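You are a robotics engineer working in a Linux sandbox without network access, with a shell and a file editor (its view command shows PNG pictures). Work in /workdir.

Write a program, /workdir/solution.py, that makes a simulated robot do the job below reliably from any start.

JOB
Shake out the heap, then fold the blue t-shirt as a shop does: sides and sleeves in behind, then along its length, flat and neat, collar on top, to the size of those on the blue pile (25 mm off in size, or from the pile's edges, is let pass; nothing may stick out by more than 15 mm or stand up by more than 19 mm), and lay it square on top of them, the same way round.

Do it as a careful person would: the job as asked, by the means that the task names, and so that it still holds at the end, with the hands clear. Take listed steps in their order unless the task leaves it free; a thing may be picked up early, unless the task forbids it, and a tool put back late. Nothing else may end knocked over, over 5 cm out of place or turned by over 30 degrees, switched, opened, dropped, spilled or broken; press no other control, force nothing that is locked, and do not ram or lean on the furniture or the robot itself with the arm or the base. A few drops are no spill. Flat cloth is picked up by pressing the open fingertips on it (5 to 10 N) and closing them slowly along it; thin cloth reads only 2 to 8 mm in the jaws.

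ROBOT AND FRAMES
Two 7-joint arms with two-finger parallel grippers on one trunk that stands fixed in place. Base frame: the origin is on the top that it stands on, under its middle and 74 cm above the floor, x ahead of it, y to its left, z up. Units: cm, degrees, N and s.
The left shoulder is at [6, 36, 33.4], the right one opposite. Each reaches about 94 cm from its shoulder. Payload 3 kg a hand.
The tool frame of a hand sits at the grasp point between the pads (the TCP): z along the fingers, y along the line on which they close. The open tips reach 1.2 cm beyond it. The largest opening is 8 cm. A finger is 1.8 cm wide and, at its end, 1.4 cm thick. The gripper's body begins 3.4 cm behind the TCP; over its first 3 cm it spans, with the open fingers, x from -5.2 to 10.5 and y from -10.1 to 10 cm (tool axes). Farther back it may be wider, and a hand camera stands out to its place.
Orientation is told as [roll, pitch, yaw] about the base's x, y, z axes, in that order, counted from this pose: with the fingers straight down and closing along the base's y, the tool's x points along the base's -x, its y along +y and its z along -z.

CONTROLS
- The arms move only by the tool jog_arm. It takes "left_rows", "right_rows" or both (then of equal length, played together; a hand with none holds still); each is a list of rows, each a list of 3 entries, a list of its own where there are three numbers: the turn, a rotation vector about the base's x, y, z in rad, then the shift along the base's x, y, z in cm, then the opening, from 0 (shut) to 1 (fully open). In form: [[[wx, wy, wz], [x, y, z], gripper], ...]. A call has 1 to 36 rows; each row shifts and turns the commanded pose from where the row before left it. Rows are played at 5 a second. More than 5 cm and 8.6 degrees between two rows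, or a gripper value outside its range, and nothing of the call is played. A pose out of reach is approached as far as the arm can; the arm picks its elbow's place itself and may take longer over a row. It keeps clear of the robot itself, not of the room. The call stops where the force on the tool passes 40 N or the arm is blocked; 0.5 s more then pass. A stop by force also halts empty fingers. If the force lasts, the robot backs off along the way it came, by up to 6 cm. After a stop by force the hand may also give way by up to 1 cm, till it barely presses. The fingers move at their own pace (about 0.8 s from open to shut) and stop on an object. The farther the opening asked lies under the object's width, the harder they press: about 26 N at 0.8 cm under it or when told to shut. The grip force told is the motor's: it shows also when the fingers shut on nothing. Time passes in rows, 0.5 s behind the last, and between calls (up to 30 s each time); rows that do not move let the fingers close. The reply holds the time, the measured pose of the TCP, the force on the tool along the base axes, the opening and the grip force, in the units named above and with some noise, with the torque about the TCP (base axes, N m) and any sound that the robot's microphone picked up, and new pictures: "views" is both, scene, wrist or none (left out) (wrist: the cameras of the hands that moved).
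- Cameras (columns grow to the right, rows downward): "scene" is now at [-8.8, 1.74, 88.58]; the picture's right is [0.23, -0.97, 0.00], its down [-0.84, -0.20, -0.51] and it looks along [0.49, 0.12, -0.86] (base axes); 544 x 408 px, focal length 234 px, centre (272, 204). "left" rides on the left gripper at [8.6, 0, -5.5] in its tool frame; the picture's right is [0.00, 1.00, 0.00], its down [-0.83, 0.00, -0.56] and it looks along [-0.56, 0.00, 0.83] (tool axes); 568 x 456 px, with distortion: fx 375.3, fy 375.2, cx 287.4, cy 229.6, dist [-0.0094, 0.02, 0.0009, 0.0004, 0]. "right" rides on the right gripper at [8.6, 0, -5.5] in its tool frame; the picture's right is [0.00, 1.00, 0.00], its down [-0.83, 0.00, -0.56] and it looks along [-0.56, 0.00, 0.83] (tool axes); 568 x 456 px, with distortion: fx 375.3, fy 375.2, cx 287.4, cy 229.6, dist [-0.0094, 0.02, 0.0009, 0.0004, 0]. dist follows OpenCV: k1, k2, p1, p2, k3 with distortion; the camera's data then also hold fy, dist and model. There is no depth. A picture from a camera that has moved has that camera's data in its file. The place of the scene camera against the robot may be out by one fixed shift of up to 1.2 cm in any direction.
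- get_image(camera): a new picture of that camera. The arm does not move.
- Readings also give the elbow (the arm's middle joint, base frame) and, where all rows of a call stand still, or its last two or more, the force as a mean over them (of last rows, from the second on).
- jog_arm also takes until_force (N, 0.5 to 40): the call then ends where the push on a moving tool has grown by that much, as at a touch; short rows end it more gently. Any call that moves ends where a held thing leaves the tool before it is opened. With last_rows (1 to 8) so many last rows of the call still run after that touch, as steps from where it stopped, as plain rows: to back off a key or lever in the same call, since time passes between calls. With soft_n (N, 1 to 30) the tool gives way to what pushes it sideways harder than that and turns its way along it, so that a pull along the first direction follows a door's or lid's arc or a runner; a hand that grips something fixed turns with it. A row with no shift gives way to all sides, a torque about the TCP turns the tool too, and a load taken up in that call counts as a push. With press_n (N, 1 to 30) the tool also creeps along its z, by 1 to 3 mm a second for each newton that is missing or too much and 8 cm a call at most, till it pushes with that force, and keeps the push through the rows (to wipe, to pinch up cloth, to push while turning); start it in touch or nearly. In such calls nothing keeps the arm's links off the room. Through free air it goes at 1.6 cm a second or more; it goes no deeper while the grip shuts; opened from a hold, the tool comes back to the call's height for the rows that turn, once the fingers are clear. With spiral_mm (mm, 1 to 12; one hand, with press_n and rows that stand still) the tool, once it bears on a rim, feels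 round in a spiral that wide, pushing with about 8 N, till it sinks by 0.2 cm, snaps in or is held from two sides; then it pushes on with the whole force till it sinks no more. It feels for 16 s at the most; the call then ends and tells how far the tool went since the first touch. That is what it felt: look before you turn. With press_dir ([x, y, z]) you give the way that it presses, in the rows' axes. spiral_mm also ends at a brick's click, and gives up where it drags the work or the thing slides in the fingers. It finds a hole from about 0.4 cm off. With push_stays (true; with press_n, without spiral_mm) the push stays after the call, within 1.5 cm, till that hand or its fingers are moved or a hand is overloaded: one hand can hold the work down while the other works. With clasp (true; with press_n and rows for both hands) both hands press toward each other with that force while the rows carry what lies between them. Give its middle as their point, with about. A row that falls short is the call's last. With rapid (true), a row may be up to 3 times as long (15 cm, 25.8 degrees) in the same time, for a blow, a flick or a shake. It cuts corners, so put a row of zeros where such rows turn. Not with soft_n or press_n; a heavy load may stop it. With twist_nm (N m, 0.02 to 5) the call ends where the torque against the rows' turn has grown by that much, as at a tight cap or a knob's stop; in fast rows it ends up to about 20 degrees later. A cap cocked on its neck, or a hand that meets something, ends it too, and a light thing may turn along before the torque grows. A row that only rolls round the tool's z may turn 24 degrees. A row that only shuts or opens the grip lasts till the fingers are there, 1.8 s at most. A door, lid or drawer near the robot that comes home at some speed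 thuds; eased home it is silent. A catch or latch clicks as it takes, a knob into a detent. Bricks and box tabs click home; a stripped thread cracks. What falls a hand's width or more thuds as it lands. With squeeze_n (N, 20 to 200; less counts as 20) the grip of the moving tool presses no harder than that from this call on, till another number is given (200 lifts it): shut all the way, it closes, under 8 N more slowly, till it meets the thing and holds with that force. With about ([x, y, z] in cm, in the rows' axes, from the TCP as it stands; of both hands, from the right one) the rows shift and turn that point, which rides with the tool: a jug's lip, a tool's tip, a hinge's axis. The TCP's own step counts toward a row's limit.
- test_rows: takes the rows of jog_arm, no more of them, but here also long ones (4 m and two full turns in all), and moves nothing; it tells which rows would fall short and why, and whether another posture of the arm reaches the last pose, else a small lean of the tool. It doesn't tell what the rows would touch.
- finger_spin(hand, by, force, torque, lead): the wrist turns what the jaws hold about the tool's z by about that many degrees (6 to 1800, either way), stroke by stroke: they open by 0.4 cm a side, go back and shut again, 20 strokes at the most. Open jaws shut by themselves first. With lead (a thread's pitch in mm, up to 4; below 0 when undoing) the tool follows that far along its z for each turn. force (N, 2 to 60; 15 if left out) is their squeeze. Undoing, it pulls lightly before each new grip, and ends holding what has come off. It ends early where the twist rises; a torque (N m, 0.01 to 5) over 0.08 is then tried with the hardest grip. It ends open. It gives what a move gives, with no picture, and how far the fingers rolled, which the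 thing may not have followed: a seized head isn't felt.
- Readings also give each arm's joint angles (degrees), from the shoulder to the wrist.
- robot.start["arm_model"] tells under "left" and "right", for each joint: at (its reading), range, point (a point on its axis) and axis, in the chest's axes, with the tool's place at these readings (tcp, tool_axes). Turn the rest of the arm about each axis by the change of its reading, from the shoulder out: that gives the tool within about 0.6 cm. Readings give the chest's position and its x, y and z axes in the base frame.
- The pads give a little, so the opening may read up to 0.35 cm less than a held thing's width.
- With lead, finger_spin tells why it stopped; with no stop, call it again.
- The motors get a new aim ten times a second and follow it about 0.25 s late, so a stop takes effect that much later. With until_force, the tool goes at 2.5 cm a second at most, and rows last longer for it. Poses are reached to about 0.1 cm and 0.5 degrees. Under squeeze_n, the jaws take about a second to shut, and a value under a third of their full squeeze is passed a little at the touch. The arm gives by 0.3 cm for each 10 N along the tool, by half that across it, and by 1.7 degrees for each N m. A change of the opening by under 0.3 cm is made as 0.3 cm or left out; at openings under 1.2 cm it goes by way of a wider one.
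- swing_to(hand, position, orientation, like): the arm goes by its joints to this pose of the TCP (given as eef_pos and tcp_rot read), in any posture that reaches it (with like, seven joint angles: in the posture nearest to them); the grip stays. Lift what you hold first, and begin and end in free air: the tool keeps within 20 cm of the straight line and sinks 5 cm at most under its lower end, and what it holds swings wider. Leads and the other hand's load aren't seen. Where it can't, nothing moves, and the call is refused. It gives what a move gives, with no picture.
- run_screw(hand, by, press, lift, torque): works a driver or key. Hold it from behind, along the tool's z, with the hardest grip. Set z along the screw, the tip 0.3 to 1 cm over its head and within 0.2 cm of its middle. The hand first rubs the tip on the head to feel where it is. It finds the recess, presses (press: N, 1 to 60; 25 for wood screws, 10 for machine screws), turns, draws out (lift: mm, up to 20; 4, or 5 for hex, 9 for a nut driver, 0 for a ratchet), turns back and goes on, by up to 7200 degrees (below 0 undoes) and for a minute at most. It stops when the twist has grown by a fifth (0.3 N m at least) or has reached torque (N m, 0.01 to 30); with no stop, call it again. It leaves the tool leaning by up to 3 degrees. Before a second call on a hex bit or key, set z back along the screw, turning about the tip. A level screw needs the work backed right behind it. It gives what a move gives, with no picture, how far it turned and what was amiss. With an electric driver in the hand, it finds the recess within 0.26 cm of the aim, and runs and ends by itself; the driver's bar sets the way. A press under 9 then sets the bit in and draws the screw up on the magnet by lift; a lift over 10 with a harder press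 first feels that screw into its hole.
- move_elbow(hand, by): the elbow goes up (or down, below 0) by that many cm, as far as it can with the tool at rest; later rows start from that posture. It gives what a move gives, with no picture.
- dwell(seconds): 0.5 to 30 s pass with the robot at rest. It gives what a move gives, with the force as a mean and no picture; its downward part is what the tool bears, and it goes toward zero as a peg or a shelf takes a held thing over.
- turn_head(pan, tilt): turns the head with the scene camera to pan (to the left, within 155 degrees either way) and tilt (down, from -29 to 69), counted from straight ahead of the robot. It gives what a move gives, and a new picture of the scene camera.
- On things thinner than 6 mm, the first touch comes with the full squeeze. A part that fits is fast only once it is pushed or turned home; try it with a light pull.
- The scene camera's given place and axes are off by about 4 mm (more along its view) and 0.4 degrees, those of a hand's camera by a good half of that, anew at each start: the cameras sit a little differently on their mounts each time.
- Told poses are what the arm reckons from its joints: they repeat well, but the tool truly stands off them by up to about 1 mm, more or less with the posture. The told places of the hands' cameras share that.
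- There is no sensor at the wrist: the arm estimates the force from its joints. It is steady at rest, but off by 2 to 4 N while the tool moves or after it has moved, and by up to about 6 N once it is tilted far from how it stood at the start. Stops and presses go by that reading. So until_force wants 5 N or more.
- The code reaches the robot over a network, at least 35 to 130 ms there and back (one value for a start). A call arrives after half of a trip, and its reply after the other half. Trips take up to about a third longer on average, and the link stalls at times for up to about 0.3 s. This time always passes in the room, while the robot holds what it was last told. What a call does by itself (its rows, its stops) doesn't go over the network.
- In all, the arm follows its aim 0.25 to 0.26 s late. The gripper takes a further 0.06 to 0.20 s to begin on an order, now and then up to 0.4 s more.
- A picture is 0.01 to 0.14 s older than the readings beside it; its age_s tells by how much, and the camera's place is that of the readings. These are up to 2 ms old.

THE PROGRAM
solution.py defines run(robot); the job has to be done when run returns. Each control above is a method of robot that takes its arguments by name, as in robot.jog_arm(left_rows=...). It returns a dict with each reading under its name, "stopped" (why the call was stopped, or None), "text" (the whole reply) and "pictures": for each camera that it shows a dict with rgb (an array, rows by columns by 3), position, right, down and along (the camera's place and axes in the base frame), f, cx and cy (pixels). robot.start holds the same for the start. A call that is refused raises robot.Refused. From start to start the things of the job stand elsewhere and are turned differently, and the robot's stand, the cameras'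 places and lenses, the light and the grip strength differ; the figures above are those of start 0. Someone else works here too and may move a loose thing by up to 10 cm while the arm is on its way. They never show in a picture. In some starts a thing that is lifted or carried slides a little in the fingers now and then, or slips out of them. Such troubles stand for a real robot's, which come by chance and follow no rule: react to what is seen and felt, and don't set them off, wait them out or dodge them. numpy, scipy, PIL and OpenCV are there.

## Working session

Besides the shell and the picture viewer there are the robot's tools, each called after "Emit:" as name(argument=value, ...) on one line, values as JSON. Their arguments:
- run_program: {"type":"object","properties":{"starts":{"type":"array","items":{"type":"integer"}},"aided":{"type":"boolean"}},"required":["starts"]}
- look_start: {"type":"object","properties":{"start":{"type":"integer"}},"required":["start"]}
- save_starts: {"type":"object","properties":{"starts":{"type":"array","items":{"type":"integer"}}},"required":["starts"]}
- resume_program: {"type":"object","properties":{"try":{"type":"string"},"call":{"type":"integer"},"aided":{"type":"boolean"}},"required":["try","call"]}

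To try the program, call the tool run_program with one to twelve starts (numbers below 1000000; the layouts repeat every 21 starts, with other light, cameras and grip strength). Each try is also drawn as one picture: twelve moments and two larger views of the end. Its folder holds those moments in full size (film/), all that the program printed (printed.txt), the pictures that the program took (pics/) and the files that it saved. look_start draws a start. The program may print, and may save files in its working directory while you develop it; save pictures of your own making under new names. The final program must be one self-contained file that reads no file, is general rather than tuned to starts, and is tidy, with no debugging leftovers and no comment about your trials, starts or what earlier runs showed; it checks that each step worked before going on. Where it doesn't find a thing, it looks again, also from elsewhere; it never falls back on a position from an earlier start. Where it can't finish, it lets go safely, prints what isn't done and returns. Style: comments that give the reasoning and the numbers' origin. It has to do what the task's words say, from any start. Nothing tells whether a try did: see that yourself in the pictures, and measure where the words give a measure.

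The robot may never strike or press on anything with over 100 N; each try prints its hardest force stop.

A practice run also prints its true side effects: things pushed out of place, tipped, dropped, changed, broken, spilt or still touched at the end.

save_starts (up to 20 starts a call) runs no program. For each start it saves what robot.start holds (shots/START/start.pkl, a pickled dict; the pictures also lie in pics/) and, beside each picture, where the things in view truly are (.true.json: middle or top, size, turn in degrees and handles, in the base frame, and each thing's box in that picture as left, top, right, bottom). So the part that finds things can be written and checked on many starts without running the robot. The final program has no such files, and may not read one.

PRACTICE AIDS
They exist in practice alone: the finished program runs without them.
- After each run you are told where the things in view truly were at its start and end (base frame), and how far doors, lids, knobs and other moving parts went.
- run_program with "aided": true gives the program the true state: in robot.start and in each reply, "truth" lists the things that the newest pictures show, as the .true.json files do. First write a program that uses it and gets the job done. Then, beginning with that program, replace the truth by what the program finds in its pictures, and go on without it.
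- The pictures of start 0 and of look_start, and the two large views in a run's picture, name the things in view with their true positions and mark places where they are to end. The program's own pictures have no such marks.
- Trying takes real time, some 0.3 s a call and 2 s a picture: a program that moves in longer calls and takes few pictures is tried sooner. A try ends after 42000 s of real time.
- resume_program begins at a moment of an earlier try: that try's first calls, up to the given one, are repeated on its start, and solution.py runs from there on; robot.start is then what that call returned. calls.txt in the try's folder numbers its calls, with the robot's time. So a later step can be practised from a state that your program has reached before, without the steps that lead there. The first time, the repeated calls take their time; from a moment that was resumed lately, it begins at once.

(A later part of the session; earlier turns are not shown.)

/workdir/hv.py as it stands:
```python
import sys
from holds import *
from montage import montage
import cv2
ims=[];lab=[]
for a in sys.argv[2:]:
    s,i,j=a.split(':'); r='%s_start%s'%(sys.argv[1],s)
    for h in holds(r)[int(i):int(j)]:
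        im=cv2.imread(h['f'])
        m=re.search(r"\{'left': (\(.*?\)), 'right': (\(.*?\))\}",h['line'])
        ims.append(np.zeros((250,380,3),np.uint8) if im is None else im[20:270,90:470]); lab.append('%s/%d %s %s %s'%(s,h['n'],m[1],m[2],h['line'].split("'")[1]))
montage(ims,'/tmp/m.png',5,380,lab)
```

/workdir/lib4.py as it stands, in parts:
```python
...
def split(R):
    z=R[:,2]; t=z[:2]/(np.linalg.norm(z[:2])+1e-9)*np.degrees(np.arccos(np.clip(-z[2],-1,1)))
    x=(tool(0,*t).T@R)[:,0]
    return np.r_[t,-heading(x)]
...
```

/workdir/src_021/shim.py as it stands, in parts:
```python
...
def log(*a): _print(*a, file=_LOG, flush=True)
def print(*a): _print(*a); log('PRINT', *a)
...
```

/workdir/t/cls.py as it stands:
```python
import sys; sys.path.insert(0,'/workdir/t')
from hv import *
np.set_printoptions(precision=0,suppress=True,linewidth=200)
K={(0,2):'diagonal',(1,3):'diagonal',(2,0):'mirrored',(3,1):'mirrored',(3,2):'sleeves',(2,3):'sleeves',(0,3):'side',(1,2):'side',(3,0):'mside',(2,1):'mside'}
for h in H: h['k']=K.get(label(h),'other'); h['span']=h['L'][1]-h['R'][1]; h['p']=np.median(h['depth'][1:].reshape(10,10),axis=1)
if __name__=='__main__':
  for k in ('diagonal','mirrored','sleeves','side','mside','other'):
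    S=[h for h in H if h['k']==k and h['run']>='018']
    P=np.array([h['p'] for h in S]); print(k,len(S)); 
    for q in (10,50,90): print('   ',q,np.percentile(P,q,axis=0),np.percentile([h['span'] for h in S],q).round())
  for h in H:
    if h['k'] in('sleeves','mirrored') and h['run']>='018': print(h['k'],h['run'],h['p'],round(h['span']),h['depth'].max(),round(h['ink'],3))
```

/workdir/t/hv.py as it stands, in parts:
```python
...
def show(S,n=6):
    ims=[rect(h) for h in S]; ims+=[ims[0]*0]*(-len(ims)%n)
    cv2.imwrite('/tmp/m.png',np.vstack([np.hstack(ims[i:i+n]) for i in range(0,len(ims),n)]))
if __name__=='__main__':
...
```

```bash
cd /workdir/t; python3 - <<'E'
from cls import *
from collections import Counter
T={'diagonal':[10,19,44,43,42,41,38,32],'mirrored':[28,34,40,42,43,44,24,12],'sleeves':[20,46,48,48,48,48,47,38],'side':[40,42,44,45,47,50,63,56]}
def cl(h,w):
    p=h['p'][1:-1]
    long=h['span']>56
    d={k:np.minimum(np.abs(p-np.array(t)),w).mean() for k,t in T.items() if (k!='side')==long}
    k=min(d,key=d.get); return k,d[k],sorted(d.values())[1:2]
for w in (10,15,99):
  print('cap',w)
  C={}
  for h in H:
    k,d,_=cl(h,w); C.setdefault((h['k'],k),[]).append(round(float(d),1))
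  for k in sorted(C): print('  ',k,len(C[k]),sorted(C[k])[:3],sorted(C[k])[-8:])
for h in H:
    k,d,e=cl(h,12)
    if h['k']!='other' and (k!=h['k'] or d>5): print(h['run'],h['n'],h['k'],k,round(d,1),e,h['p'],round(h['span']),h['ink'].round(3))
E
```

```text
cap 10
   ('diagonal', 'diagonal') 51 [0.5, 0.5, 0.7] [3.5, 3.5, 3.7, 3.8, 4.0, 4.2, 4.5, 8.0]
   ('diagonal', 'mirrored') 10 [3.9, 4.6, 4.7] [4.7, 5.2, 5.2, 5.7, 6.0, 6.1, 6.2, 8.2]
   ('diagonal', 'side') 3 [6.5, 9.9, 10.0] [6.5, 9.9, 10.0]
   ('diagonal', 'sleeves') 14 [2.7, 2.8, 2.9] [3.6, 3.6, 3.7, 3.7, 4.0, 4.2, 4.4, 5.2]
   ('mirrored', 'diagonal') 2 [7.4, 7.8] [7.4, 7.8]
   ('mirrored', 'mirrored') 22 [0.7, 1.1, 2.0] [4.3, 4.7, 4.8, 4.8, 5.5, 5.6, 6.0, 7.8]
   ('mirrored', 'side') 6 [7.4, 8.5, 9.3] [7.4, 8.5, 9.3, 10.0, 10.0, 10.0]
   ('mirrored', 'sleeves') 1 [5.5] [5.5]
   ('mside', 'side') 8 [4.9, 7.3, 8.2] [4.9, 7.3, 8.2, 8.4, 8.5, 9.9, 10.0, 10.0]
   ('other', 'diagonal') 16 [3.2, 4.5, 5.4] [6.9, 7.1, 7.7, 7.9, 8.0, 8.0, 8.2, 8.4]
   ('other', 'mirrored') 22 [3.1, 4.6, 4.6] [7.6, 7.7, 7.8, 8.0, 8.0, 8.0, 8.4, 8.5]
   ('other', 'side') 31 [4.6, 4.7, 5.2] [10.0, 10.0, 10.0, 10.0, 10.0, 10.0, 10.0, 10.0]
   ('other', 'sleeves') 3 [3.8, 6.9, 7.0] [3.8, 6.9, 7.0]
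   ('side', 'side') 55 [1.1, 1.3, 1.3] [6.1, 6.3, 6.4, 6.7, 7.2, 7.4, 10.0, 10.0]
   ('sleeves', 'diagonal') 4 [5.2, 5.2, 8.3] [5.2, 5.2, 8.3, 8.8]
   ('sleeves', 'mirrored') 1 [8.7] [8.7]
   ('sleeves', 'side') 10 [4.4, 5.3, 6.3] [6.3, 6.5, 6.6, 6.9, 7.0, 7.5, 7.7, 7.7]
   ('sleeves', 'sleeves') 18 [2.8, 3.0, 3.2] [4.2, 4.3, 4.4, 4.5, 4.6, 4.7, 4.8, 5.5]
cap 15
   ('diagonal', 'diagonal') 50 [0.5, 0.5, 0.7] [3.5, 3.8, 4.0, 4.0, 4.3, 4.5, 4.5, 9.7]
   ('diagonal', 'mirrored') 10 [4.4, 4.8, 5.2] [5.2, 5.4, 5.7, 5.8, 6.6, 7.3, 7.7, 10.0]
   ('diagonal', 'side') 3 [9.0, 13.8, 15.0] [9.0, 13.8, 15.0]
   ('diagonal', 'sleeves') 15 [2.8, 2.9, 3.1] [4.0, 4.2, 4.2, 4.4, 4.7, 4.8, 5.0, 6.4]
   ('mirrored', 'diagonal') 2 [8.8, 9.3] [8.8, 9.3]
   ('mirrored', 'mirrored') 21 [0.7, 1.1, 2.0] [4.9, 4.9, 5.3, 5.4, 5.8, 6.5, 6.5, 9.5]
   ('mirrored', 'side') 6 [8.8, 9.9, 11.8] [8.8, 9.9, 11.8, 14.2, 14.9, 15.0]
   ('mirrored', 'sleeves') 2 [5.6, 6.3] [5.6, 6.3]
   ('mside', 'side') 8 [5.5, 8.2, 9.6] [5.5, 8.2, 9.6, 10.9, 11.0, 13.8, 14.9, 15.0]
   ('other', 'diagonal') 15 [3.9, 4.6, 6.7] [8.6, 8.6, 9.0, 9.1, 10.1, 10.8, 11.2, 11.7]
   ('other', 'mirrored') 24 [3.1, 5.2, 5.2] [8.7, 8.9, 9.1, 9.2, 9.8, 9.9, 10.5, 11.5]
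   ('other', 'side') 31 [4.6, 5.0, 5.5] [14.0, 14.6, 14.8, 15.0, 15.0, 15.0, 15.0, 15.0]
   ('other', 'sleeves') 2 [4.5, 7.5] [4.5, 7.5]
   ('side', 'side') 55 [1.1, 1.3, 1.3] [6.5, 6.9, 7.3, 8.1, 8.3, 9.9, 15.0, 15.0]
   ('sleeves', 'diagonal') 1 [11.8] [11.8]
   ('sleeves', 'mirrored') 3 [5.8, 10.2, 11.8] [5.8, 10.2, 11.8]
   ('sleeves', 'side') 10 [4.6, 5.9, 6.9] [6.9, 7.4, 7.5, 7.5, 7.6, 7.8, 8.3, 8.9]
   ('sleeves', 'sleeves') 19 [3.0, 3.1, 3.2] [4.7, 4.9, 4.9, 5.0, 5.0, 5.2, 6.1, 6.2]
cap 99
   ('diagonal', 'diagonal') 51 [0.5, 0.5, 0.7] [4.0, 4.0, 4.3, 4.5, 4.8, 5.2, 5.4, 9.7]
   ('diagonal', 'mirrored') 10 [4.4, 4.8, 5.2] [5.2, 5.4, 5.7, 5.8, 6.6, 7.8, 8.0, 11.7]
   ('diagonal', 'side') 3 [10.9, 23.9, 28.7] [10.9, 23.9, 28.7]
   ('diagonal', 'sleeves') 14 [2.8, 2.9, 3.1] [4.2, 4.4, 4.7, 4.8, 5.1, 5.2, 7.5, 9.0]
   ('mirrored', 'diagonal') 2 [9.9, 10.9] [9.9, 10.9]
   ('mirrored', 'mirrored') 19 [0.7, 1.1, 2.0] [5.6, 5.8, 5.8, 6.0, 6.0, 6.5, 6.5, 9.9]
   ('mirrored', 'side') 6 [9.1, 10.9, 13.3] [9.1, 10.9, 13.3, 22.7, 27.0, 30.9]
   ('mirrored', 'sleeves') 4 [5.6, 6.3, 6.3] [5.6, 6.3, 6.3, 6.7]
   ('mside', 'side') 8 [5.9, 8.2, 9.6] [5.9, 8.2, 9.6, 12.2, 15.8, 15.9, 24.8, 29.0]
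   ('other', 'diagonal') 11 [4.1, 4.6, 6.8] [6.9, 8.6, 9.5, 11.0, 11.7, 11.8, 14.6, 16.8]
   ('other', 'mirrored') 24 [3.1, 5.3, 5.4] [9.4, 9.7, 9.9, 11.0, 11.8, 11.8, 13.4, 14.4]
   ('other', 'side') 31 [4.6, 5.0, 5.5] [25.4, 27.2, 27.2, 28.2, 28.5, 28.7, 30.0, 32.9]
   ('other', 'sleeves') 6 [6.0, 8.4, 8.9] [6.0, 8.4, 8.9, 10.0, 10.1, 10.1]
   ('side', 'side') 55 [1.1, 1.3, 1.3] [6.5, 6.9, 8.4, 10.4, 10.8, 13.5, 34.1, 35.0]
   ('sleeves', 'mirrored') 4 [6.1, 11.5, 13.9] [6.1, 11.5, 13.9, 14.2]
   ('sleeves', 'side') 10 [4.6, 6.9, 7.4] [7.4, 7.6, 7.7, 7.8, 8.5, 8.9, 9.3, 9.4]
   ('sleeves', 'sleeves') 19 [3.0, 3.1, 3.2] [5.0, 5.2, 5.4, 5.7, 6.4, 7.7, 8.1, 8.2]
017_start0 91 diagonal mirrored 5.2 [np.float64(7.90625)] [ 9. 19. 39. 39. 38. 38. 36. 27. 19.  2.] 66 0.0
017_start0 163 mirrored side 12.0 [] [ 8. 12. 22. 30. 28. 26. 21. 18. 14.  7.] 55 0.0
017_start1 17 sleeves side 7.1 [] [ 9. 23. 41. 56. 55. 54. 54. 54. 54. 54.] 55 0.041
017_start1 25 mside side 9.1 [] [40. 45. 51. 55. 59. 58. 49. 49. 45. 37.] 55 0.0
017_start1 34 sleeves side 5.5 [] [ 4. 11. 40. 49. 50. 52. 52. 54. 53. 52.] 55 0.015
017_start1 72 diagonal sleeves 2.8 [np.float64(6.09375)] [ 8. 18. 40. 50. 49. 48. 45. 42. 36. 32.] 66 0.0
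017_start1 116 mirrored sleeves 5.6 [np.float64(7.40625)] [12. 31. 38. 44. 48. 51. 54. 54. 32. 21.] 66 0.0
017_start1 124 mside side 7.9 [] [24. 32. 48. 50. 49. 57. 62. 58. 42. 17.] 54 0.04
017_start10 19 diagonal sleeves 3.7 [np.float64(4.96875)] [ 7. 16. 36. 47. 46. 46. 44. 42. 36. 34.] 66 0.0
017_start10 86 sleeves side 7.4 [] [14. 30. 54. 54. 52. 52. 52. 52. 54. 54.] 55 0.0
017_start10 136 mside side 12.0 [] [ 4.  9. 13. 16. 18. 20. 24. 26. 29. 35.] 55 0.0
017_start10 156 sleeves side 7.0 [] [ 9. 13. 41. 52. 52. 52. 51. 47. 47. 50.] 55 0.0
017_start11 19 diagonal sleeves 3.6 [np.float64(5.40625)] [ 4. 14. 22. 46. 48. 48. 47. 45. 43. 34.] 66 0.0
017_start11 62 mirrored mirrored 6.1 [np.float64(6.34375)] [ 9. 28. 36. 42. 46. 50. 53. 54. 28. 17.] 66 0.0
017_start11 106 diagonal mirrored 5.7 [np.float64(6.875)] [ 8. 19. 43. 42. 41. 39. 36. 28. 19.  5.] 66 0.0
017_start11 135 side side 8.4 [] [ 4. 10. 19. 39. 42. 42. 43. 42. 41. 31.] 54 0.0
017_start11 148 diagonal mirrored 6.3 [np.float64(10.34375)] [ 6. 36. 36. 36. 35. 34. 30. 25. 19. 12.] 66 0.0
017_start2 92 mirrored side 10.6 [] [11. 22. 33. 39. 34. 35. 38. 40. 39. 14.] 55 0.0
017_start2 102 mirrored side 9.2 [] [11. 22. 33. 42. 38. 36. 40. 43. 46. 24.] 55 0.0
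017_start3 19 diagonal sleeves 2.9 [np.float64(6.03125)] [ 6. 16. 24. 49. 49. 48. 47. 45. 40. 35.] 66 0.0
017_start3 119 side side 6.4 [] [16. 38. 35. 39. 40. 54. 56. 52. 48. 48.] 54 0.029
017_start4 71 diagonal side 7.5 [] [10. 18. 25. 39. 46. 46. 45. 43. 40. 30.] 55 0.0
017_start4 81 diagonal side 12.0 [] [14. 16. 22. 24. 23. 21. 19. 18. 15.  4.] 55 0.056
017_start4 91 diagonal side 11.6 [] [15. 18. 26. 32. 36. 33. 26. 16. 10.  1.] 55 0.06
017_start4 129 mirrored mirrored 6.5 [np.float64(9.71875)] [14. 23. 30. 35. 39. 31. 32. 28. 18.  8.] 66 0.031
017_start4 138 sleeves side 8.4 [] [ 8. 34. 57. 56. 54. 54. 52. 50. 49. 54.] 54 0.0
017_start5 19 diagonal sleeves 3.8 [np.float64(4.3125)] [ 4. 14. 22. 46. 46. 46. 46. 44. 39. 34.] 66 0.0
017_start5 72 mirrored side 12.0 [] [20. 21. 20. 19. 20. 19. 17. 14. 10.  6.] 55 0.0
017_start5 82 mirrored side 12.0 [] [20. 26. 29. 30. 32. 28. 23. 20. 16.  9.] 54 0.038
017_start5 94 mirrored mirrored 6.0 [np.float64(11.375)] [22. 27. 30. 32. 33. 29. 30. 23. 12.  3.] 66 0.05
017_start5 146 diagonal mirrored 8.9 [np.float64(10.59375)] [10. 19. 27. 32. 28. 23. 20. 15. 10.  3.] 66 0.0
017_start6 37 side side 7.7 [] [ 2.  4. 32. 36. 40. 43. 62. 64. 47. 46.] 52 0.041
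017_start6 49 diagonal sleeves 3.8 [np.float64(5.09375)] [ 6. 17. 33. 47. 46. 46. 44. 43. 35. 31.] 66 0.035
017_start6 115 sleeves side 7.9 [] [10. 16. 51. 53. 54. 54. 54. 54. 52. 52.] 55 0.0
017_start6 127 sleeves sleeves 5.7 [np.float64(9.34375)] [ 6. 51. 52. 52. 52. 52. 52. 52. 30.  8.] 66 0.0
017_start6 166 diagonal mirrored 6.7 [np.float64(10.75)] [ 6. 31. 27. 34. 34. 29. 24. 18. 12. 10.] 66 0.077
017_start6 192 side side 5.8 [] [ 2. 28. 33. 40. 44. 48. 65. 62. 50. 49.] 54 0.0
017_start6 204 diagonal sleeves 3.1 [np.float64(4.6875)] [ 7. 18. 48. 48. 47. 46. 44. 41. 31. 22.] 66 0.0
017_start6 230 mirrored diagonal 8.6 [np.float64(10.3125)] [10. 11. 14. 19. 25. 31. 34. 29. 20. 11.] 66 0.0
017_start6 257 mirrored diagonal 8.1 [np.float64(9.8125)] [14. 15. 16. 21. 27. 34. 37. 29. 21. 10.] 66 0.0
017_start6 284 mirrored mirrored 8.6 [np.float64(9.59375)] [20. 20. 21. 21. 27. 34. 33. 25. 16.  7.] 66 0.0
017_start7 19 diagonal sleeves 3.9 [np.float64(4.03125)] [ 6. 14. 24. 46. 46. 46. 45. 43. 36. 25.] 66 0.0
017_start7 71 diagonal sleeves 2.9 [np.float64(4.6875)] [ 7. 19. 48. 48. 47. 46. 44. 40. 32. 23.] 66 0.0
017_start7 106 sleeves side 7.6 [] [10. 32. 53. 53. 53. 54. 54. 53. 52. 50.] 55 0.0
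017_start7 118 diagonal sleeves 4.5 [np.float64(5.09375)] [ 8. 21. 48. 48. 46. 44. 41. 33. 29.  2.] 66 0.061
017_start7 130 diagonal mirrored 4.4 [np.float64(5.53125)] [10. 24. 35. 40. 42. 47. 42. 36. 24.  8.] 66 0.032
017_start7 142 diagonal mirrored 4.8 [np.float64(6.3125)] [10. 23. 32. 38. 40. 42. 38. 33. 24. 10.] 66 0.037
017_start8 19 diagonal sleeves 3.9 [np.float64(4.84375)] [ 4. 14. 22. 46. 47. 46. 46. 44. 42. 35.] 66 0.0
017_start8 71 side side 12.0 [] [ 3.  4.  6.  8. 10. 13. 17. 22. 27. 32.] 54 0.0
017_start8 81 side side 12.0 [] [ 0.  3.  6.  9. 12. 15. 19. 23. 28. 34.] 55 0.0
017_start8 93 diagonal diagonal 9.1 [np.float64(9.125)] [ 4. 13. 22. 30. 32. 34. 30. 26. 18. 10.] 66 0.021
017_start8 111 mirrored mirrored 5.3 [np.float64(6.53125)] [ 9. 30. 34. 40. 46. 49. 50. 52. 25. 16.] 66 0.0
017_start9 17 sleeves side 7.2 [] [10. 17. 38. 53. 54. 54. 54. 54. 54. 54.] 55 0.038
017_start9 37 mside side 9.7 [] [50. 48. 47. 57. 65. 59. 46. 39. 16.  0.] 52 0.045
017_start9 45 sleeves side 4.6 [] [16. 36. 48. 48. 48. 49. 50. 51. 51. 51.] 54 0.003
017_start9 57 sleeves sleeves 5.2 [np.float64(8.6875)] [ 4.  8. 51. 50. 50. 51. 50. 50. 50. 10.] 66 0.0
017_start9 82 sleeves mirrored 9.4 [np.float64(10.5625)] [12. 20. 23. 32. 31. 26. 20. 14.  9.  8.] 66 0.041
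017_start9 90 mirrored side 8.1 [] [ 4. 25. 31. 37. 40. 43. 45. 46. 48. 53.] 46 0.0
017_start9 122 mside side 9.8 [] [20. 51. 50. 56. 63. 59. 50. 47. 34. 34.] 54 0.041
017_start9 209 mside side 12.0 [] [ 5. 10. 13. 16. 19. 22. 30. 37. 42. 44.] 54 0.002
018_start6 32 side side 6.0 [] [18. 34. 36. 39. 40. 41. 43. 68. 47. 46.] 54 0.036
018_start8 69 sleeves side 6.6 [] [ 6. 25. 48. 52. 52. 52. 54. 55. 54. 53.] 55 0.027
018_start8 77 diagonal mirrored 5.6 [np.float64(5.6875)] [ 4. 14. 24. 44. 42. 38. 33. 22. 12.  4.] 74 0.0
020_start18 32 side side 6.9 [] [ 0.  1. 36. 38. 40. 43. 47. 55. 69. 44.] 49 0.034
020_start18 88 diagonal mirrored 6.8 [np.float64(7.21875)] [ 4. 12. 19. 38. 36. 34. 30. 23. 12.  2.] 74 0.0
020_start6 25 diagonal sleeves 5.7 [np.float64(9.53125)] [ 0.  5. 51. 51. 52. 54. 50. 48.  2.  0.] 74 0.051
020_start9 32 side side 6.1 [] [ 0. 35. 38. 39. 40. 41. 42. 54. 63. 47.] 48 0.036
020_start9 107 side side 7.4 [] [22. 24. 28. 41. 52. 50. 50. 50. 46. 39.] 55 0.0
020_start9 123 diagonal mirrored 5.1 [np.float64(7.9375)] [ 4. 13. 31. 39. 38. 36. 32. 25. 13.  4.] 74 0.0
021_start0 48 sleeves mirrored 5.4 [np.float64(5.90625)] [ 5. 45. 44. 44. 44. 42. 43. 30.  3.  0.] 74 0.0
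021_start0 56 mside side 5.1 [] [20. 31. 40. 46. 46. 50. 60. 60. 38. 42.] 50 0.0
021_start1 41 diagonal sleeves 4.6 [np.float64(5.15625)] [ 5. 14. 24. 52. 51. 48. 45. 42. 34. 24.] 74 0.015
021_start1 50 side side 6.1 [] [46. 46. 48. 50. 52. 54. 55. 63. 71. 56.] 54 0.0
021_start1 58 diagonal sleeves 4.0 [np.float64(5.375)] [ 6. 15. 41. 51. 50. 48. 44. 39. 33. 20.] 74 0.0
021_start13 32 side side 6.2 [] [14. 47. 48. 48. 49. 50. 48. 48. 71. 48.] 53 0.036
021_start18 24 mside side 11.6 [] [ 1. 51. 56. 61. 65. 68. 67. 48. 46. 49.] 55 0.0
021_start18 42 sleeves diagonal 5.7 [np.float64(5.84375)] [ 0.  3. 37. 44. 44. 44. 44. 44. 47.  4.] 72 0.0
021_start18 50 mirrored mirrored 5.0 [np.float64(5.71875)] [ 1.  8. 24. 35. 38. 40. 42. 28. 14.  5.] 74 0.006
021_start9 16 sleeves diagonal 9.8 [np.float64(11.15625)] [ 7. 15. 20. 26. 30. 25. 19. 12.  6.  4.] 68 0.024
021_start9 31 sleeves diagonal 10.3 [np.float64(10.71875)] [ 8. 16. 24. 30. 30. 23. 17. 10.  6.  2.] 74 0.016
```

```bash
cd /workdir/t; python3 - <<'E'
from cls import *
import cv2
im=np.full((620,1500,3),255,np.uint8)
for i,k in enumerate(('diagonal','mirrored','sleeves','side','mside','other')):
    ox,oy=500*(i%3)+20,310*(i//3)+10
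    cv2.putText(im,k,(ox+180,oy+12),0,0.6,(0,0,0),1)
    for g in range(0,101,10): cv2.line(im,(ox+int(4.5*g),oy),(ox+int(4.5*g),oy+290),(225,225,225))
    for g in range(0,71,10): cv2.line(im,(ox,oy+4*g),(ox+450,oy+4*g),(225,225,225))
    for j,h in enumerate([h for h in H if h['k']==k and (h['run']>='018' or (k=='mirrored' and h['span']>60))]):
        c=(0,0,200) if h['run']>='021' else (200,100,0) if h['run']>='018' else (150,200,150)
        cv2.polylines(im,[np.c_[ox+4.5*np.arange(101),oy+4*h['depth']].astype(np.int32)],False,c,1,cv2.LINE_AA)
cv2.imwrite('/tmp/m.png',im)
E
```

```text
(no output)
```

View /tmp/m.png

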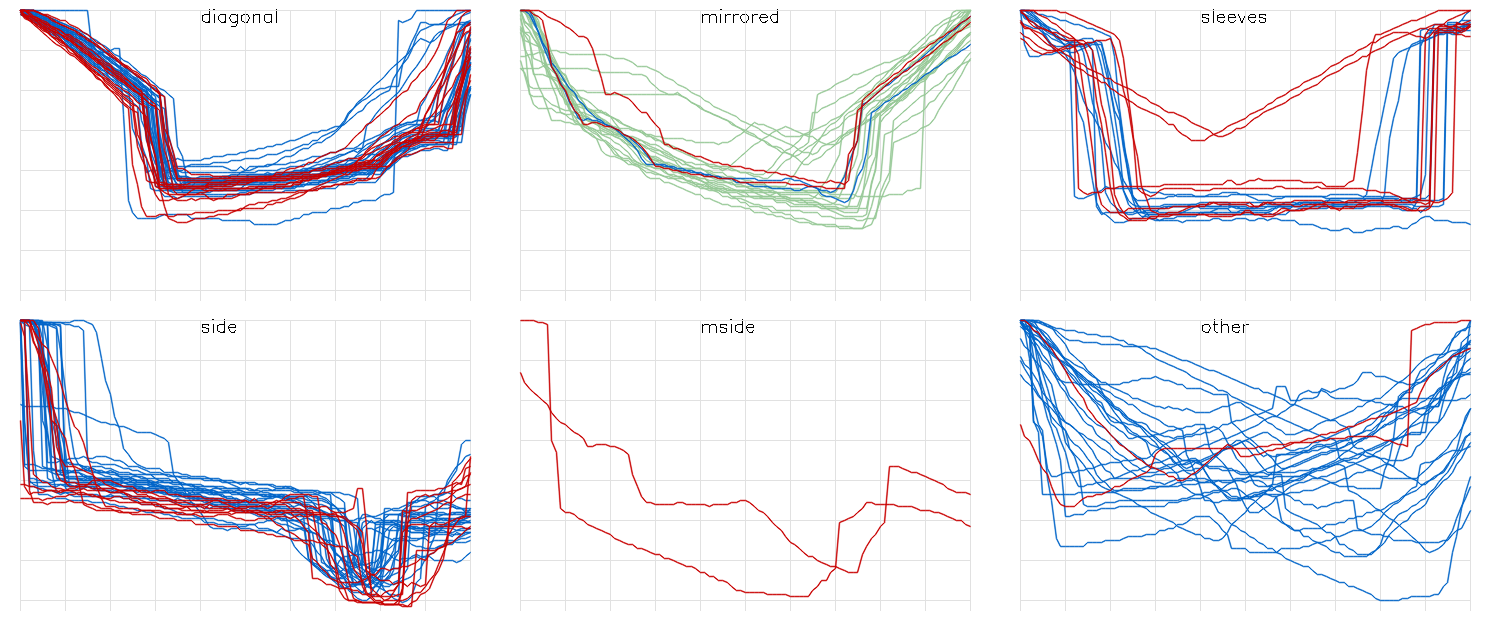

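```bash
cd /workdir/t; python3 - <<'E'
from cls import *
np.set_printoptions(precision=1)
R={}
for h in H:
    if h['span']<=56: continue
    d=h['depth']; lo=d.max()
    deep=d[d>0.7*lo]; n=len(deep)
    tilt=np.median(deep[:n//3])-np.median(deep[-(n//3):])
    R.setdefault(h['k'],[]).append((round(float(tilt),1),n,round(float(lo)),h['run'][:3]))
for k in R: print(k,[r for r in sorted(R[k]) if r[2]>35])
E
```

```text
diagonal [(-2.5, 50, 37, '017'), (-0.5, 53, 48, '017'), (0.0, 55, 43, '017'), (2.5, 57, 40, '017'), (3.5, 60, 54, '020'), (4.0, 63, 48, '017'), (4.5, 58, 45, '018'), (4.5, 63, 46, '017'), (5.2, 66, 36, '017'), (5.5, 60, 43, '020'), (5.5, 62, 44, '021'), (5.5, 64, 44, '018'), (6.0, 46, 44, '018'), (6.0, 48, 40, '020'), (6.0, 57, 40, '020'), (6.0, 59, 50, '017'), (6.0, 60, 48, '017'), (6.2, 55, 44, '018'), (6.2, 55, 45, '018'), (6.5, 51, 48, '017'), (6.5, 52, 44, '018'), (6.5, 52, 46, '021'), (6.5, 53, 47, '021'), (6.5, 56, 40, '020'), (6.5, 56, 48, '017'), (6.5, 57, 49, '017'), (6.5, 58, 46, '017'), (6.5, 58, 50, '017'), (6.5, 59, 44, '018'), (6.5, 62, 44, '021'), (6.8, 50, 44, '021'), (6.8, 54, 42, '017'), (7.0, 46, 38, '020'), (7.0, 64, 42, '021'), (7.2, 68, 46, '017'), (7.5, 52, 43, '017'), (7.5, 52, 46, '018'), (7.5, 55, 48, '021'), (7.5, 68, 48, '017'), (7.5, 70, 45, '017'), (7.8, 48, 44, '021'), (7.8, 54, 45, '017'), (8.0, 65, 42, '018'), (8.2, 62, 50, '017'), (8.2, 72, 47, '017'), (8.5, 55, 50, '017'), (8.5, 58, 45, '017'), (8.5, 65, 42, '020'), (8.8, 62, 44, '021'), (8.8, 66, 42, '021'), (8.8, 67, 42, '018'), (9.0, 52, 53, '021'), (9.0, 65, 42, '020'), (9.0, 71, 48, '017'), (9.0, 76, 44, '017'), (9.2, 55, 52, '021'), (9.2, 66, 43, '020'), (9.5, 43, 45, '018'), (9.5, 64, 42, '018'), (9.5, 65, 43, '020'), (9.5, 65, 44, '020'), (9.5, 65, 46, '020'), (9.5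, 66, 42, '021'), (9.5, 69, 44, '020'), (9.5, 69, 47, '017'), (9.8, 66, 42, '018'), (9.8, 67, 47, '021'), (10.0, 65, 44, '020'), (10.0, 69, 44, '021'), (10.0, 71, 46, '017'), (10.2, 68, 45, '018'), (11.2, 67, 47, '018'), (11.2, 73, 49, '017')]
other [(-10.0, 64, 59, '018'), (-9.5, 63, 58, '020'), (-9.0, 36, 45, '017'), (-7.5, 52, 41, '017'), (-6.0, 53, 42, '018'), (-5.0, 33, 40, '018'), (-4.5, 41, 55, '018'), (-3.0, 77, 38, '017'), (-2.5, 59, 36, '017'), (-2.0, 26, 41, '020'), (-2.0, 79, 37, '017'), (-0.8, 25, 38, '017'), (-0.8, 85, 52, '018'), (0.0, 45, 46, '017'), (0.0, 57, 44, '018'), (0.0, 62, 40, '017'), (0.2, 60, 45, '018'), (1.5, 35, 36, '017'), (1.5, 46, 40, '017'), (1.5, 57, 38, '020'), (2.0, 34, 37, '020'), (2.0, 35, 37, '017'), (2.0, 47, 46, '017'), (2.5, 82, 58, '018'), (2.8, 32, 42, '020'), (3.0, 53, 37, '018'), (3.5, 34, 58, '018'), (3.5, 51, 36, '020'), (4.8, 49, 40, '021'), (5.5, 27, 46, '021'), (5.5, 58, 36, '017'), (7.2, 48, 46, '018'), (7.5, 35, 48, '018'), (7.8, 54, 40, '017'), (8.5, 39, 39, '020'), (9.0, 38, 42, '018'), (9.5, 65, 43, '017'), (10.5, 66, 46, '018')]
mirrored [(-11.5, 53, 54, '017'), (-10.5, 51, 52, '017'), (-10.5, 54, 52, '017'), (-10.0, 51, 48, '017'), (-10.0, 57, 54, '017'), (-9.5, 51, 50, '017'), (-9.2, 54, 50, '017'), (-7.8, 48, 49, '017'), (-7.8, 54, 47, '017'), (-7.8, 56, 50, '017'), (-7.0, 46, 42, '017'), (-7.0, 57, 46, '017'), (-7.0, 58, 47, '017'), (-6.5, 45, 44, '017'), (-6.5, 62, 46, '017'), (-6.2, 44, 44, '021'), (-5.5, 51, 48, '018'), (-4.5, 51, 44, '021'), (-4.0, 52, 46, '020'), (-3.2, 42, 41, '017'), (-1.0, 32, 36, '017'), (-1.0, 34, 38, '017'), (-0.5, 35, 36, '017'), (1.5, 53, 40, '017')]
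sleeves [(-2.0, 69, 50, '017'), (-1.2, 68, 48, '018'), (-1.0, 66, 48, '021'), (-1.0, 71, 52, '017'), (-0.5, 69, 52, '017'), (0.0, 65, 48, '020'), (0.5, 65, 51, '020'), (0.5, 70, 51, '017'), (1.0, 63, 46, '021'), (1.0, 66, 50, '018'), (1.0, 71, 51, '021'), (1.5, 69, 49, '020'), (1.8, 73, 50, '021'), (2.0, 71, 52, '021'), (2.0, 72, 52, '017'), (2.0, 73, 52, '021'), (2.0, 76, 53, '020'), (2.2, 73, 51, '018'), (2.5, 71, 51, '020'), (2.5, 71, 52, '018')]
```

```bash
cd /workdir; python3 - <<'E'
import re,numpy as np
for s in (0,1,9,18,13,3):
    print('start',s); out=[]
    for l in open('runs/021_start%d/log.txt'%s):
        if l.startswith('== '): st=l.split()[1]
        m=re.match(r'(\d+) (\w+) t=([\d.]+) real=(\d+) L (\[.*?\]) \[.*?\] (\S+) F (\[.*?\]) .* R (\[.*?\]) \[.*?\] (\S+) F (\[.*?\]) E \[.*?\] ?(.*)',l)
        if m: last=m
        if l.startswith('   truth'):
            T=np.array(re.findall(r'-?\d+\.\d+',l)[:12],float).reshape(4,3); r='%3s %-13s'%(last[1],st)
            for p,o,f in ((5,6,7),(8,9,10)):
                d=np.linalg.norm(T-eval(last[p]),axis=1)
                r+=' | %s %5s Fy %5.1f'%('%d %4.1f'%(d.argmin(),d.min()) if float(last[o])<2 else '      ',last[o],eval(last[f])[1])
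            if int(last[1])<42 and (st in('widen','hold_up') or 'left' in last[11]): print(r,'span %.1f'%(eval(last[5])[1]-eval(last[8])[1]),last[11][:50])
E
```

```text
start 0Traceback (most recent call last):
  File "<stdin>", line 9, in <module>
NameError: name 'st' is not defined. Did you mean: 's'?
```

```bash
cd /workdir; cat > t/slip.py <<'E'
import re,numpy as np,sys
for s in sys.argv[3:]:
    print('start',s); st=''
    for l in open('/workdir/runs/%s_start%s/log.txt'%(sys.argv[1],s)):
        if l.startswith('== '): st=l.split()[1]
        m=re.match(r'(\d+) (\w+) t=([\d.]+) real=(\d+) L (\[.*?\]) \[.*?\] (\S+) F (\[.*?\]) .* R (\[.*?\]) \[.*?\] (\S+) F (\[.*?\]) E \[.*?\] ?(.*)',l)
        if m: last=m
        if l.startswith('   truth'):
            T=np.array(re.findall(r'-?\d+\.\d+',l)[:12],float).reshape(4,3); r='%3s %-13s'%(last[1],st)
            for p,o,f in ((5,6,7),(8,9,10)):
                d=np.linalg.norm(T-eval(last[p]),axis=1)
                r+=' | %s %5s Fy %5.1f'%('%d %4.1f'%(d.argmin(),d.min()) if float(last[o])<2 else '      ',last[o],eval(last[f])[1])
            if int(last[1])<int(sys.argv[2]) and (st in('widen','hold_up','pinch') or 'left' in last[11]): print(r,'span %.1f'%(eval(last[5])[1]-eval(last[8])[1]),last[11][:50])
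E
python3 t/slip.py 021 42 0 1 9 18 3
```

```text
start 0
  6 pinch         |          8.0 Fy   0.7 |          8.0 Fy   2.2 span 26.2 
  7 pinch         |          8.0 Fy   0.8 | 2  2.5  0.87 Fy   0.1 span 26.1 
 11 pinch         |          8.0 Fy   3.3 | 2  2.5  0.75 Fy   2.4 span 38.5 
 12 pinch         | 0  1.2  0.52 Fy   0.3 | 2  2.5  0.75 Fy   2.1 span 38.6 
 13 hold_up       | 0  0.9  0.52 Fy   1.0 | 2  2.5  0.75 Fy   1.5 span 50.1 
 14 widen         | 2 75.1   0.0 Fy  -1.3 | 2  2.5  0.75 Fy   1.1 span 77.1 stopped in row 27 (left hand): the held thing left
 18 pinch         |         7.95 Fy   3.6 | 2  2.5  0.75 Fy   0.6 span 41.9 
 19 pinch         | 0  1.5  0.38 Fy   1.8 | 2  2.6  0.75 Fy   0.6 span 42.0 
 20 hold_up       | 0  1.5  0.38 Fy   1.7 | 2  2.5  0.75 Fy   2.6 span 50.0 
 21 widen         | 0  1.5  0.38 Fy  -4.3 | 2  2.5  0.75 Fy   7.8 span 76.7 
 22 widen         | 0  1.5  0.38 Fy  -0.3 | 2  2.5  0.75 Fy   4.6 span 74.0 
 23 widen         | 0  1.6  0.38 Fy  -0.8 | 2  2.5  0.75 Fy   4.2 span 73.9 
 26 pinch         | 0  1.5  0.35 Fy   1.9 |          8.0 Fy   3.9 span 54.5 
 27 pinch         | 0  1.5  0.35 Fy   2.1 | 1 21.1  0.49 Fy   1.9 span 54.5 
 28 hold_up       | 0  1.5  0.35 Fy   1.0 | 1 19.9  0.49 Fy   1.3 span 50.2 
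 29 widen         | 0  1.6  0.35 Fy   0.7 | 0 78.7   0.0 Fy   2.0 span 77.1 stopped in row 27 (right hand): the held thing lef
 33 pinch         | 0  1.4  0.35 Fy   1.4 |         7.95 Fy   1.8 span 52.6 
 34 pinch         | 0  1.4  0.35 Fy   1.2 |         3.07 Fy   0.7 span 52.6 stopped in row 13 (right hand): the force on the t
 35 pinch         | 0  1.4  0.35 Fy   1.0 | 2  0.6  0.41 Fy   0.9 span 52.6 
 36 hold_up       | 0  1.5  0.35 Fy   1.9 | 2  0.7  0.35 Fy   2.5 span 50.1 
 37 widen         | 0  1.5  0.35 Fy   0.9 | 2  0.7  0.35 Fy   3.8 span 77.0 
 38 widen         | 0  1.5  0.35 Fy   2.2 | 2  0.7  0.35 Fy   2.8 span 74.1 
 39 widen         | 0  1.4  0.35 Fy   1.3 | 2  0.6  0.35 Fy   1.4 span 74.0 
start 1
  6 pinch         |          8.0 Fy   1.4 |          8.0 Fy   0.3 span 38.4 
  7 pinch         |          8.0 Fy   1.3 | 2  2.0  0.82 Fy   0.8 span 38.2 
 11 pinch         |          8.0 Fy   0.7 | 2  1.9  0.76 Fy   0.8 span 32.1 
 12 pinch         | 3  0.5  0.46 Fy  -0.2 | 2  2.0  0.76 Fy   0.3 span 31.9 
 13 hold_up       | 3  0.4  0.44 Fy   1.3 | 2  1.9  0.76 Fy  -0.5 span 49.5 
 14 widen         | 3  0.5  0.44 Fy  -5.0 | 2  2.0  0.76 Fy   6.0 span 69.8 stopped in row 24 (right hand): the force on the t
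 15 widen         | 3  0.5  0.44 Fy  -0.7 | 2  2.0  0.76 Fy   0.8 span 67.2 
 16 widen         | 3  0.5  0.44 Fy   0.0 | 2  2.0  0.76 Fy   2.0 span 67.1 
 19 pinch         |          8.0 Fy   2.2 | 2  2.0  0.76 Fy   0.6 span 46.3 
 20 pinch         | 0  1.4  0.38 Fy   1.2 | 2  2.0  0.76 Fy   0.8 span 46.3 
 21 hold_up       | 0  1.4  0.38 Fy   1.0 | 2  2.0  0.76 Fy  -0.1 span 50.1 
 22 widen         | 0  1.3  0.38 Fy  -1.5 | 2  2.0  0.76 Fy   3.4 span 77.1 
 23 widen         | 0  1.4  0.38 Fy   0.3 | 2  1.9  0.76 Fy  -0.4 span 74.0 
 24 widen         | 0  1.4  0.38 Fy   0.2 | 2  1.9  0.76 Fy  -0.2 span 74.0 
 27 pinch         | 0  1.5  0.38 Fy   0.8 |         7.96 Fy  -0.7 span 21.7 
 28 pinch         | 0  1.4  0.38 Fy   0.8 | 3  0.9  0.53 Fy   0.3 span 21.6 
 29 hold_up       | 0  1.4  0.38 Fy   1.6 | 3  0.8  0.36 Fy   1.0 span 40.6 
 30 widen         | 3 59.9  0.19 Fy   0.9 | 3  0.8  0.36 Fy   0.1 span 59.1 stopped in row 21 (left hand): the force on the to
 31 widen         | 3 56.4   0.0 Fy   1.6 | 3  0.9  0.36 Fy  -1.4 span 54.7 
 32 widen         | 3 56.3   0.0 Fy   1.9 | 3  0.9  0.36 Fy  -0.4 span 54.5 
 36 pinch         |         7.96 Fy   0.8 | 3  0.9  0.36 Fy  -1.1 span 37.9 
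 37 pinch         | 1  0.5  0.27 Fy  -0.4 | 3  0.8  0.36 Fy  -0.7 span 37.9 
 38 hold_up       | 1  0.5  0.27 Fy   1.5 | 3  0.8  0.36 Fy  -0.5 span 50.1 
 39 widen         | 1  0.5  0.27 Fy  -0.7 | 3  0.9  0.36 Fy   2.3 span 77.1 
 40 widen         | 1  0.5  0.27 Fy   1.3 | 3  0.8  0.36 Fy   0.1 span 74.0 
 41 widen         | 1  0.5  0.27 Fy  -0.1 | 3  0.9  0.36 Fy   0.5 span 74.1 
start 9
  6 pinch         |          8.0 Fy  -0.2 |          8.0 Fy   0.2 span 38.3 
  7 pinch         |          8.0 Fy  -0.5 | 2  1.9  0.73 Fy  -0.4 span 38.1 
 11 pinch         |          8.0 Fy  -0.2 | 2  1.8  0.69 Fy  -1.1 span 32.9 
 12 pinch         | 3  1.2  0.73 Fy   0.2 | 2  1.8  0.69 Fy  -0.4 span 32.8 
 13 hold_up       | 3  1.1  0.69 Fy  -0.4 | 2  1.8  0.69 Fy  -1.6 span 50.1 
 14 widen         | 3  1.0  0.69 Fy  -5.0 | 2  1.8  0.69 Fy   5.2 span 70.7 stopped in row 23 (right hand): the force on the t
 15 widen         | 3  1.1  0.69 Fy  -1.5 | 2  1.8  0.69 Fy   0.4 span 68.0 
 16 widen         | 3  1.0  0.69 Fy  -3.2 | 2  1.8  0.69 Fy   1.8 span 67.8 
 19 pinch         | 3  1.1  0.67 Fy  -0.3 |         7.98 Fy  -0.2 span 29.4 
 20 pinch         | 3  1.1  0.69 Fy  -0.6 | 1  0.2  0.42 Fy   1.2 span 29.3 
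 21 hold_up       | 3  1.1  0.69 Fy  -0.8 | 1  0.1   0.4 Fy  -0.3 span 39.2 
 22 widen         | 3  1.1  0.69 Fy  -1.7 | 1 47.6  0.08 Fy   0.9 span 49.1 stopped in row 10 (right hand): the held thing lef
 26 pinch         | 3  1.1  0.67 Fy   0.0 |         7.96 Fy  -0.9 span 41.7 
 27 pinch         | 3  1.1  0.67 Fy  -0.3 | 2  1.7  0.42 Fy   0.4 span 41.8 
 28 hold_up       | 3  1.1  0.67 Fy   0.8 | 2  1.7  0.42 Fy  -0.5 span 50.2 
 29 widen         | 3  1.1  0.67 Fy  -6.6 | 2  1.7  0.42 Fy   4.3 span 76.8 
 30 widen         | 3  1.0  0.67 Fy  -1.5 | 2  1.6  0.42 Fy   0.9 span 74.2 
 31 widen         | 3  1.0  0.67 Fy  -2.7 | 2  1.7  0.42 Fy   1.0 span 74.1 
 34 pinch         |         7.98 Fy   0.6 | 2  1.7   0.4 Fy   0.6 span 43.5 
 35 pinch         | 1  1.5  0.32 Fy   0.3 | 2  1.6   0.4 Fy   0.7 span 43.5 
 36 hold_up       | 1  1.5  0.32 Fy  -0.3 | 2  1.7   0.4 Fy  -0.6 span 49.2 
 37 widen         | 2 59.6   0.0 Fy  -0.9 | 2  1.7   0.4 Fy  -1.4 span 61.1 stopped in row 14 (left hand): the force on the to
 41 pinch         |         7.96 Fy   0.1 | 2  1.7  0.38 Fy   0.6 span 43.4 
start 18
  6 pinch         |         7.99 Fy   1.4 |         7.99 Fy  -0.9 span 38.2 
  7 pinch         |         7.99 Fy   1.2 | 2  2.1  0.86 Fy  -0.4 span 38.1 
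 11 pinch         |         7.99 Fy   1.6 | 2  2.2  0.83 Fy  -0.4 span 32.6 
 12 pinch         | 3  1.0  0.47 Fy   0.8 | 2  2.2  0.83 Fy  -0.3 span 32.5 
 13 hold_up       | 3  1.0  0.47 Fy  -0.2 | 2  2.1  0.83 Fy  -0.5 span 49.9 
 14 widen         | 3  0.8  0.47 Fy  -4.6 | 2  2.1  0.83 Fy   5.4 span 71.8 stopped in row 25 (left hand): the force on the to
 15 widen         | 3  0.8  0.47 Fy   0.7 | 2  2.2  0.83 Fy   0.7 span 69.1 
 16 widen         | 3  0.8  0.47 Fy   0.0 | 2  2.1  0.83 Fy   1.9 span 69.0 
 19 pinch         | 3  0.9  0.47 Fy  -0.1 |         7.96 Fy  -0.7 span 13.4 
 20 pinch         | 3  0.8  0.47 Fy  -0.4 | 0  1.2   0.4 Fy  -0.4 span 13.5 
 21 hold_up       | 3  0.8  0.43 Fy   2.6 | 0  1.2   0.4 Fy  -0.3 span 41.2 
 22 widen         | 3  1.0  0.43 Fy  -3.9 | 0  1.2   0.4 Fy   4.4 span 60.8 stopped in row 22 (left hand): the force on the to
 23 widen         | 3  0.9  0.43 Fy   0.1 | 0  1.3   0.4 Fy   1.6 span 54.8 
 24 widen         | 3  0.9  0.43 Fy   1.6 | 0  1.3   0.4 Fy   1.0 span 54.9 
 27 pinch         |         7.99 Fy   3.5 | 0  1.3   0.4 Fy  -0.5 span 28.8 
 28 pinch         | 2  0.2  0.36 Fy   1.9 | 0  1.3   0.4 Fy  -0.5 span 28.7 
 29 hold_up       | 2  0.3  0.36 Fy   1.5 | 0  1.3   0.4 Fy   0.7 span 50.0 
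 30 widen         | 2  0.4  0.36 Fy  -1.2 | 0  1.2   0.4 Fy   1.3 span 76.8 
 31 widen         | 2  0.4  0.36 Fy   0.8 | 0  1.2   0.4 Fy   0.8 span 73.9 
 32 widen         | 2  0.4  0.36 Fy   1.0 | 0  1.2   0.4 Fy   0.1 span 73.8 
 35 pinch         | 2  0.4  0.36 Fy   0.0 |         7.99 Fy  -2.4 span 48.7 
 36 pinch         | 2  0.4  0.36 Fy   0.2 |         7.99 Fy  -2.4 span 50.1 
 37 pinch         | 2  0.4  0.36 Fy   0.1 | 3  4.0   0.4 Fy  -2.2 span 50.0 
 38 hold_up       | 2  0.4  0.36 Fy   1.0 | 3  3.9   0.4 Fy   1.0 span 50.0 
 39 widen         | 2  0.3  0.36 Fy   2.1 | 3  3.8   0.4 Fy   1.1 span 50.1 
 40 widen         | 2  0.4  0.36 Fy  -3.9 | 3  4.5   0.4 Fy   4.8 span 74.9 stopped in row 28 (left hand): the force on the to
 41 widen         | 2  0.4  0.36 Fy  -0.5 | 3  4.2   0.4 Fy   2.6 span 72.1 
start 3
  6 pinch         |         7.99 Fy   0.4 |         7.99 Fy  -0.3 span 25.7 
  7 pinch         |         7.99 Fy   0.3 | 2  2.4  0.78 Fy  -0.2 span 25.5 
 11 pinch         |         7.99 Fy  -0.7 | 2  2.3  0.67 Fy   0.1 span 39.2 
 12 pinch         | 0  1.9  0.44 Fy  -0.4 | 2  2.3  0.67 Fy   0.3 span 39.0 
 13 hold_up       | 0  1.9  0.44 Fy  -0.7 | 2  2.3  0.67 Fy  -0.1 span 49.9 
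 14 widen         | 0  1.9  0.44 Fy  -5.5 | 2  2.2  0.67 Fy   4.8 span 74.5 stopped in row 28 (right hand): the force on the t
 15 widen         | 0  1.9  0.44 Fy  -1.5 | 2  2.3  0.67 Fy   2.7 span 71.7 
 16 widen         | 0  1.9  0.44 Fy  -4.0 | 2  2.3  0.67 Fy   2.8 span 71.6 
 19 pinch         | 0  1.9  0.44 Fy  -1.7 |         7.99 Fy   1.5 span 18.6 
 20 pinch         | 0  1.9  0.44 Fy  -1.9 | 3  1.4  0.41 Fy   0.0 span 18.5 
 21 hold_up       | 0  1.9  0.44 Fy   1.0 | 3  1.5  0.41 Fy   0.4 span 37.1 
 22 widen         | 0  1.9  0.44 Fy  -4.2 | 3  1.4  0.41 Fy   4.0 span 57.7 stopped in row 23 (left hand): the force on the to
 23 widen         | 0  2.0  0.44 Fy   0.3 | 3  1.6  0.41 Fy   4.0 span 54.7 
 24 widen         | 0  2.0  0.44 Fy  -2.6 | 3  1.6  0.41 Fy   2.6 span 54.7 
 29 pinch         |         4.59 Fy  -2.0 |         4.59 Fy   1.1 span 52.1 
 30 pinch         |         4.59 Fy  -0.7 |         4.59 Fy   0.8 span 52.2 
 31 pinch         | 0 11.1  1.66 Fy  -1.1 | 2 21.6  1.63 Fy   1.1 span 52.0 stopped in row 11 (right hand): the force on the t
 32 pinch         | 0 11.2  0.37 Fy  -1.3 | 2 21.6  0.48 Fy   1.6 span 52.0 
 33 pinch         | 0 11.4  0.37 Fy   0.1 | 2 21.6  0.44 Fy   0.5 span 52.1 
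 34 pinch         | 0 16.3  0.37 Fy  -0.8 | 3 23.0  0.44 Fy   1.4 span 52.6 
 35 widen         | 0 16.0  0.37 Fy  -3.6 | 3 23.6  0.44 Fy   1.4 span 63.4 
 36 widen         | 0 14.7  0.33 Fy  -2.3 | 2 15.0  0.44 Fy   0.9 span 62.6 
 37 widen         | 0 16.2  0.33 Fy  -1.8 | 3 23.7  0.41 Fy   1.1 span 62.8 
 38 widen         | 0 16.2  0.33 Fy  -1.8 | 3 23.8   0.3 Fy   0.6 span 62.8 
 39 widen         | 0 14.7  0.33 Fy  -1.7 | 2 14.6   0.3 Fy   1.1 span 62.3 
 40 widen         |         2.85 Fy  -1.1 |         2.81 Fy   0.6 span 62.3 
```

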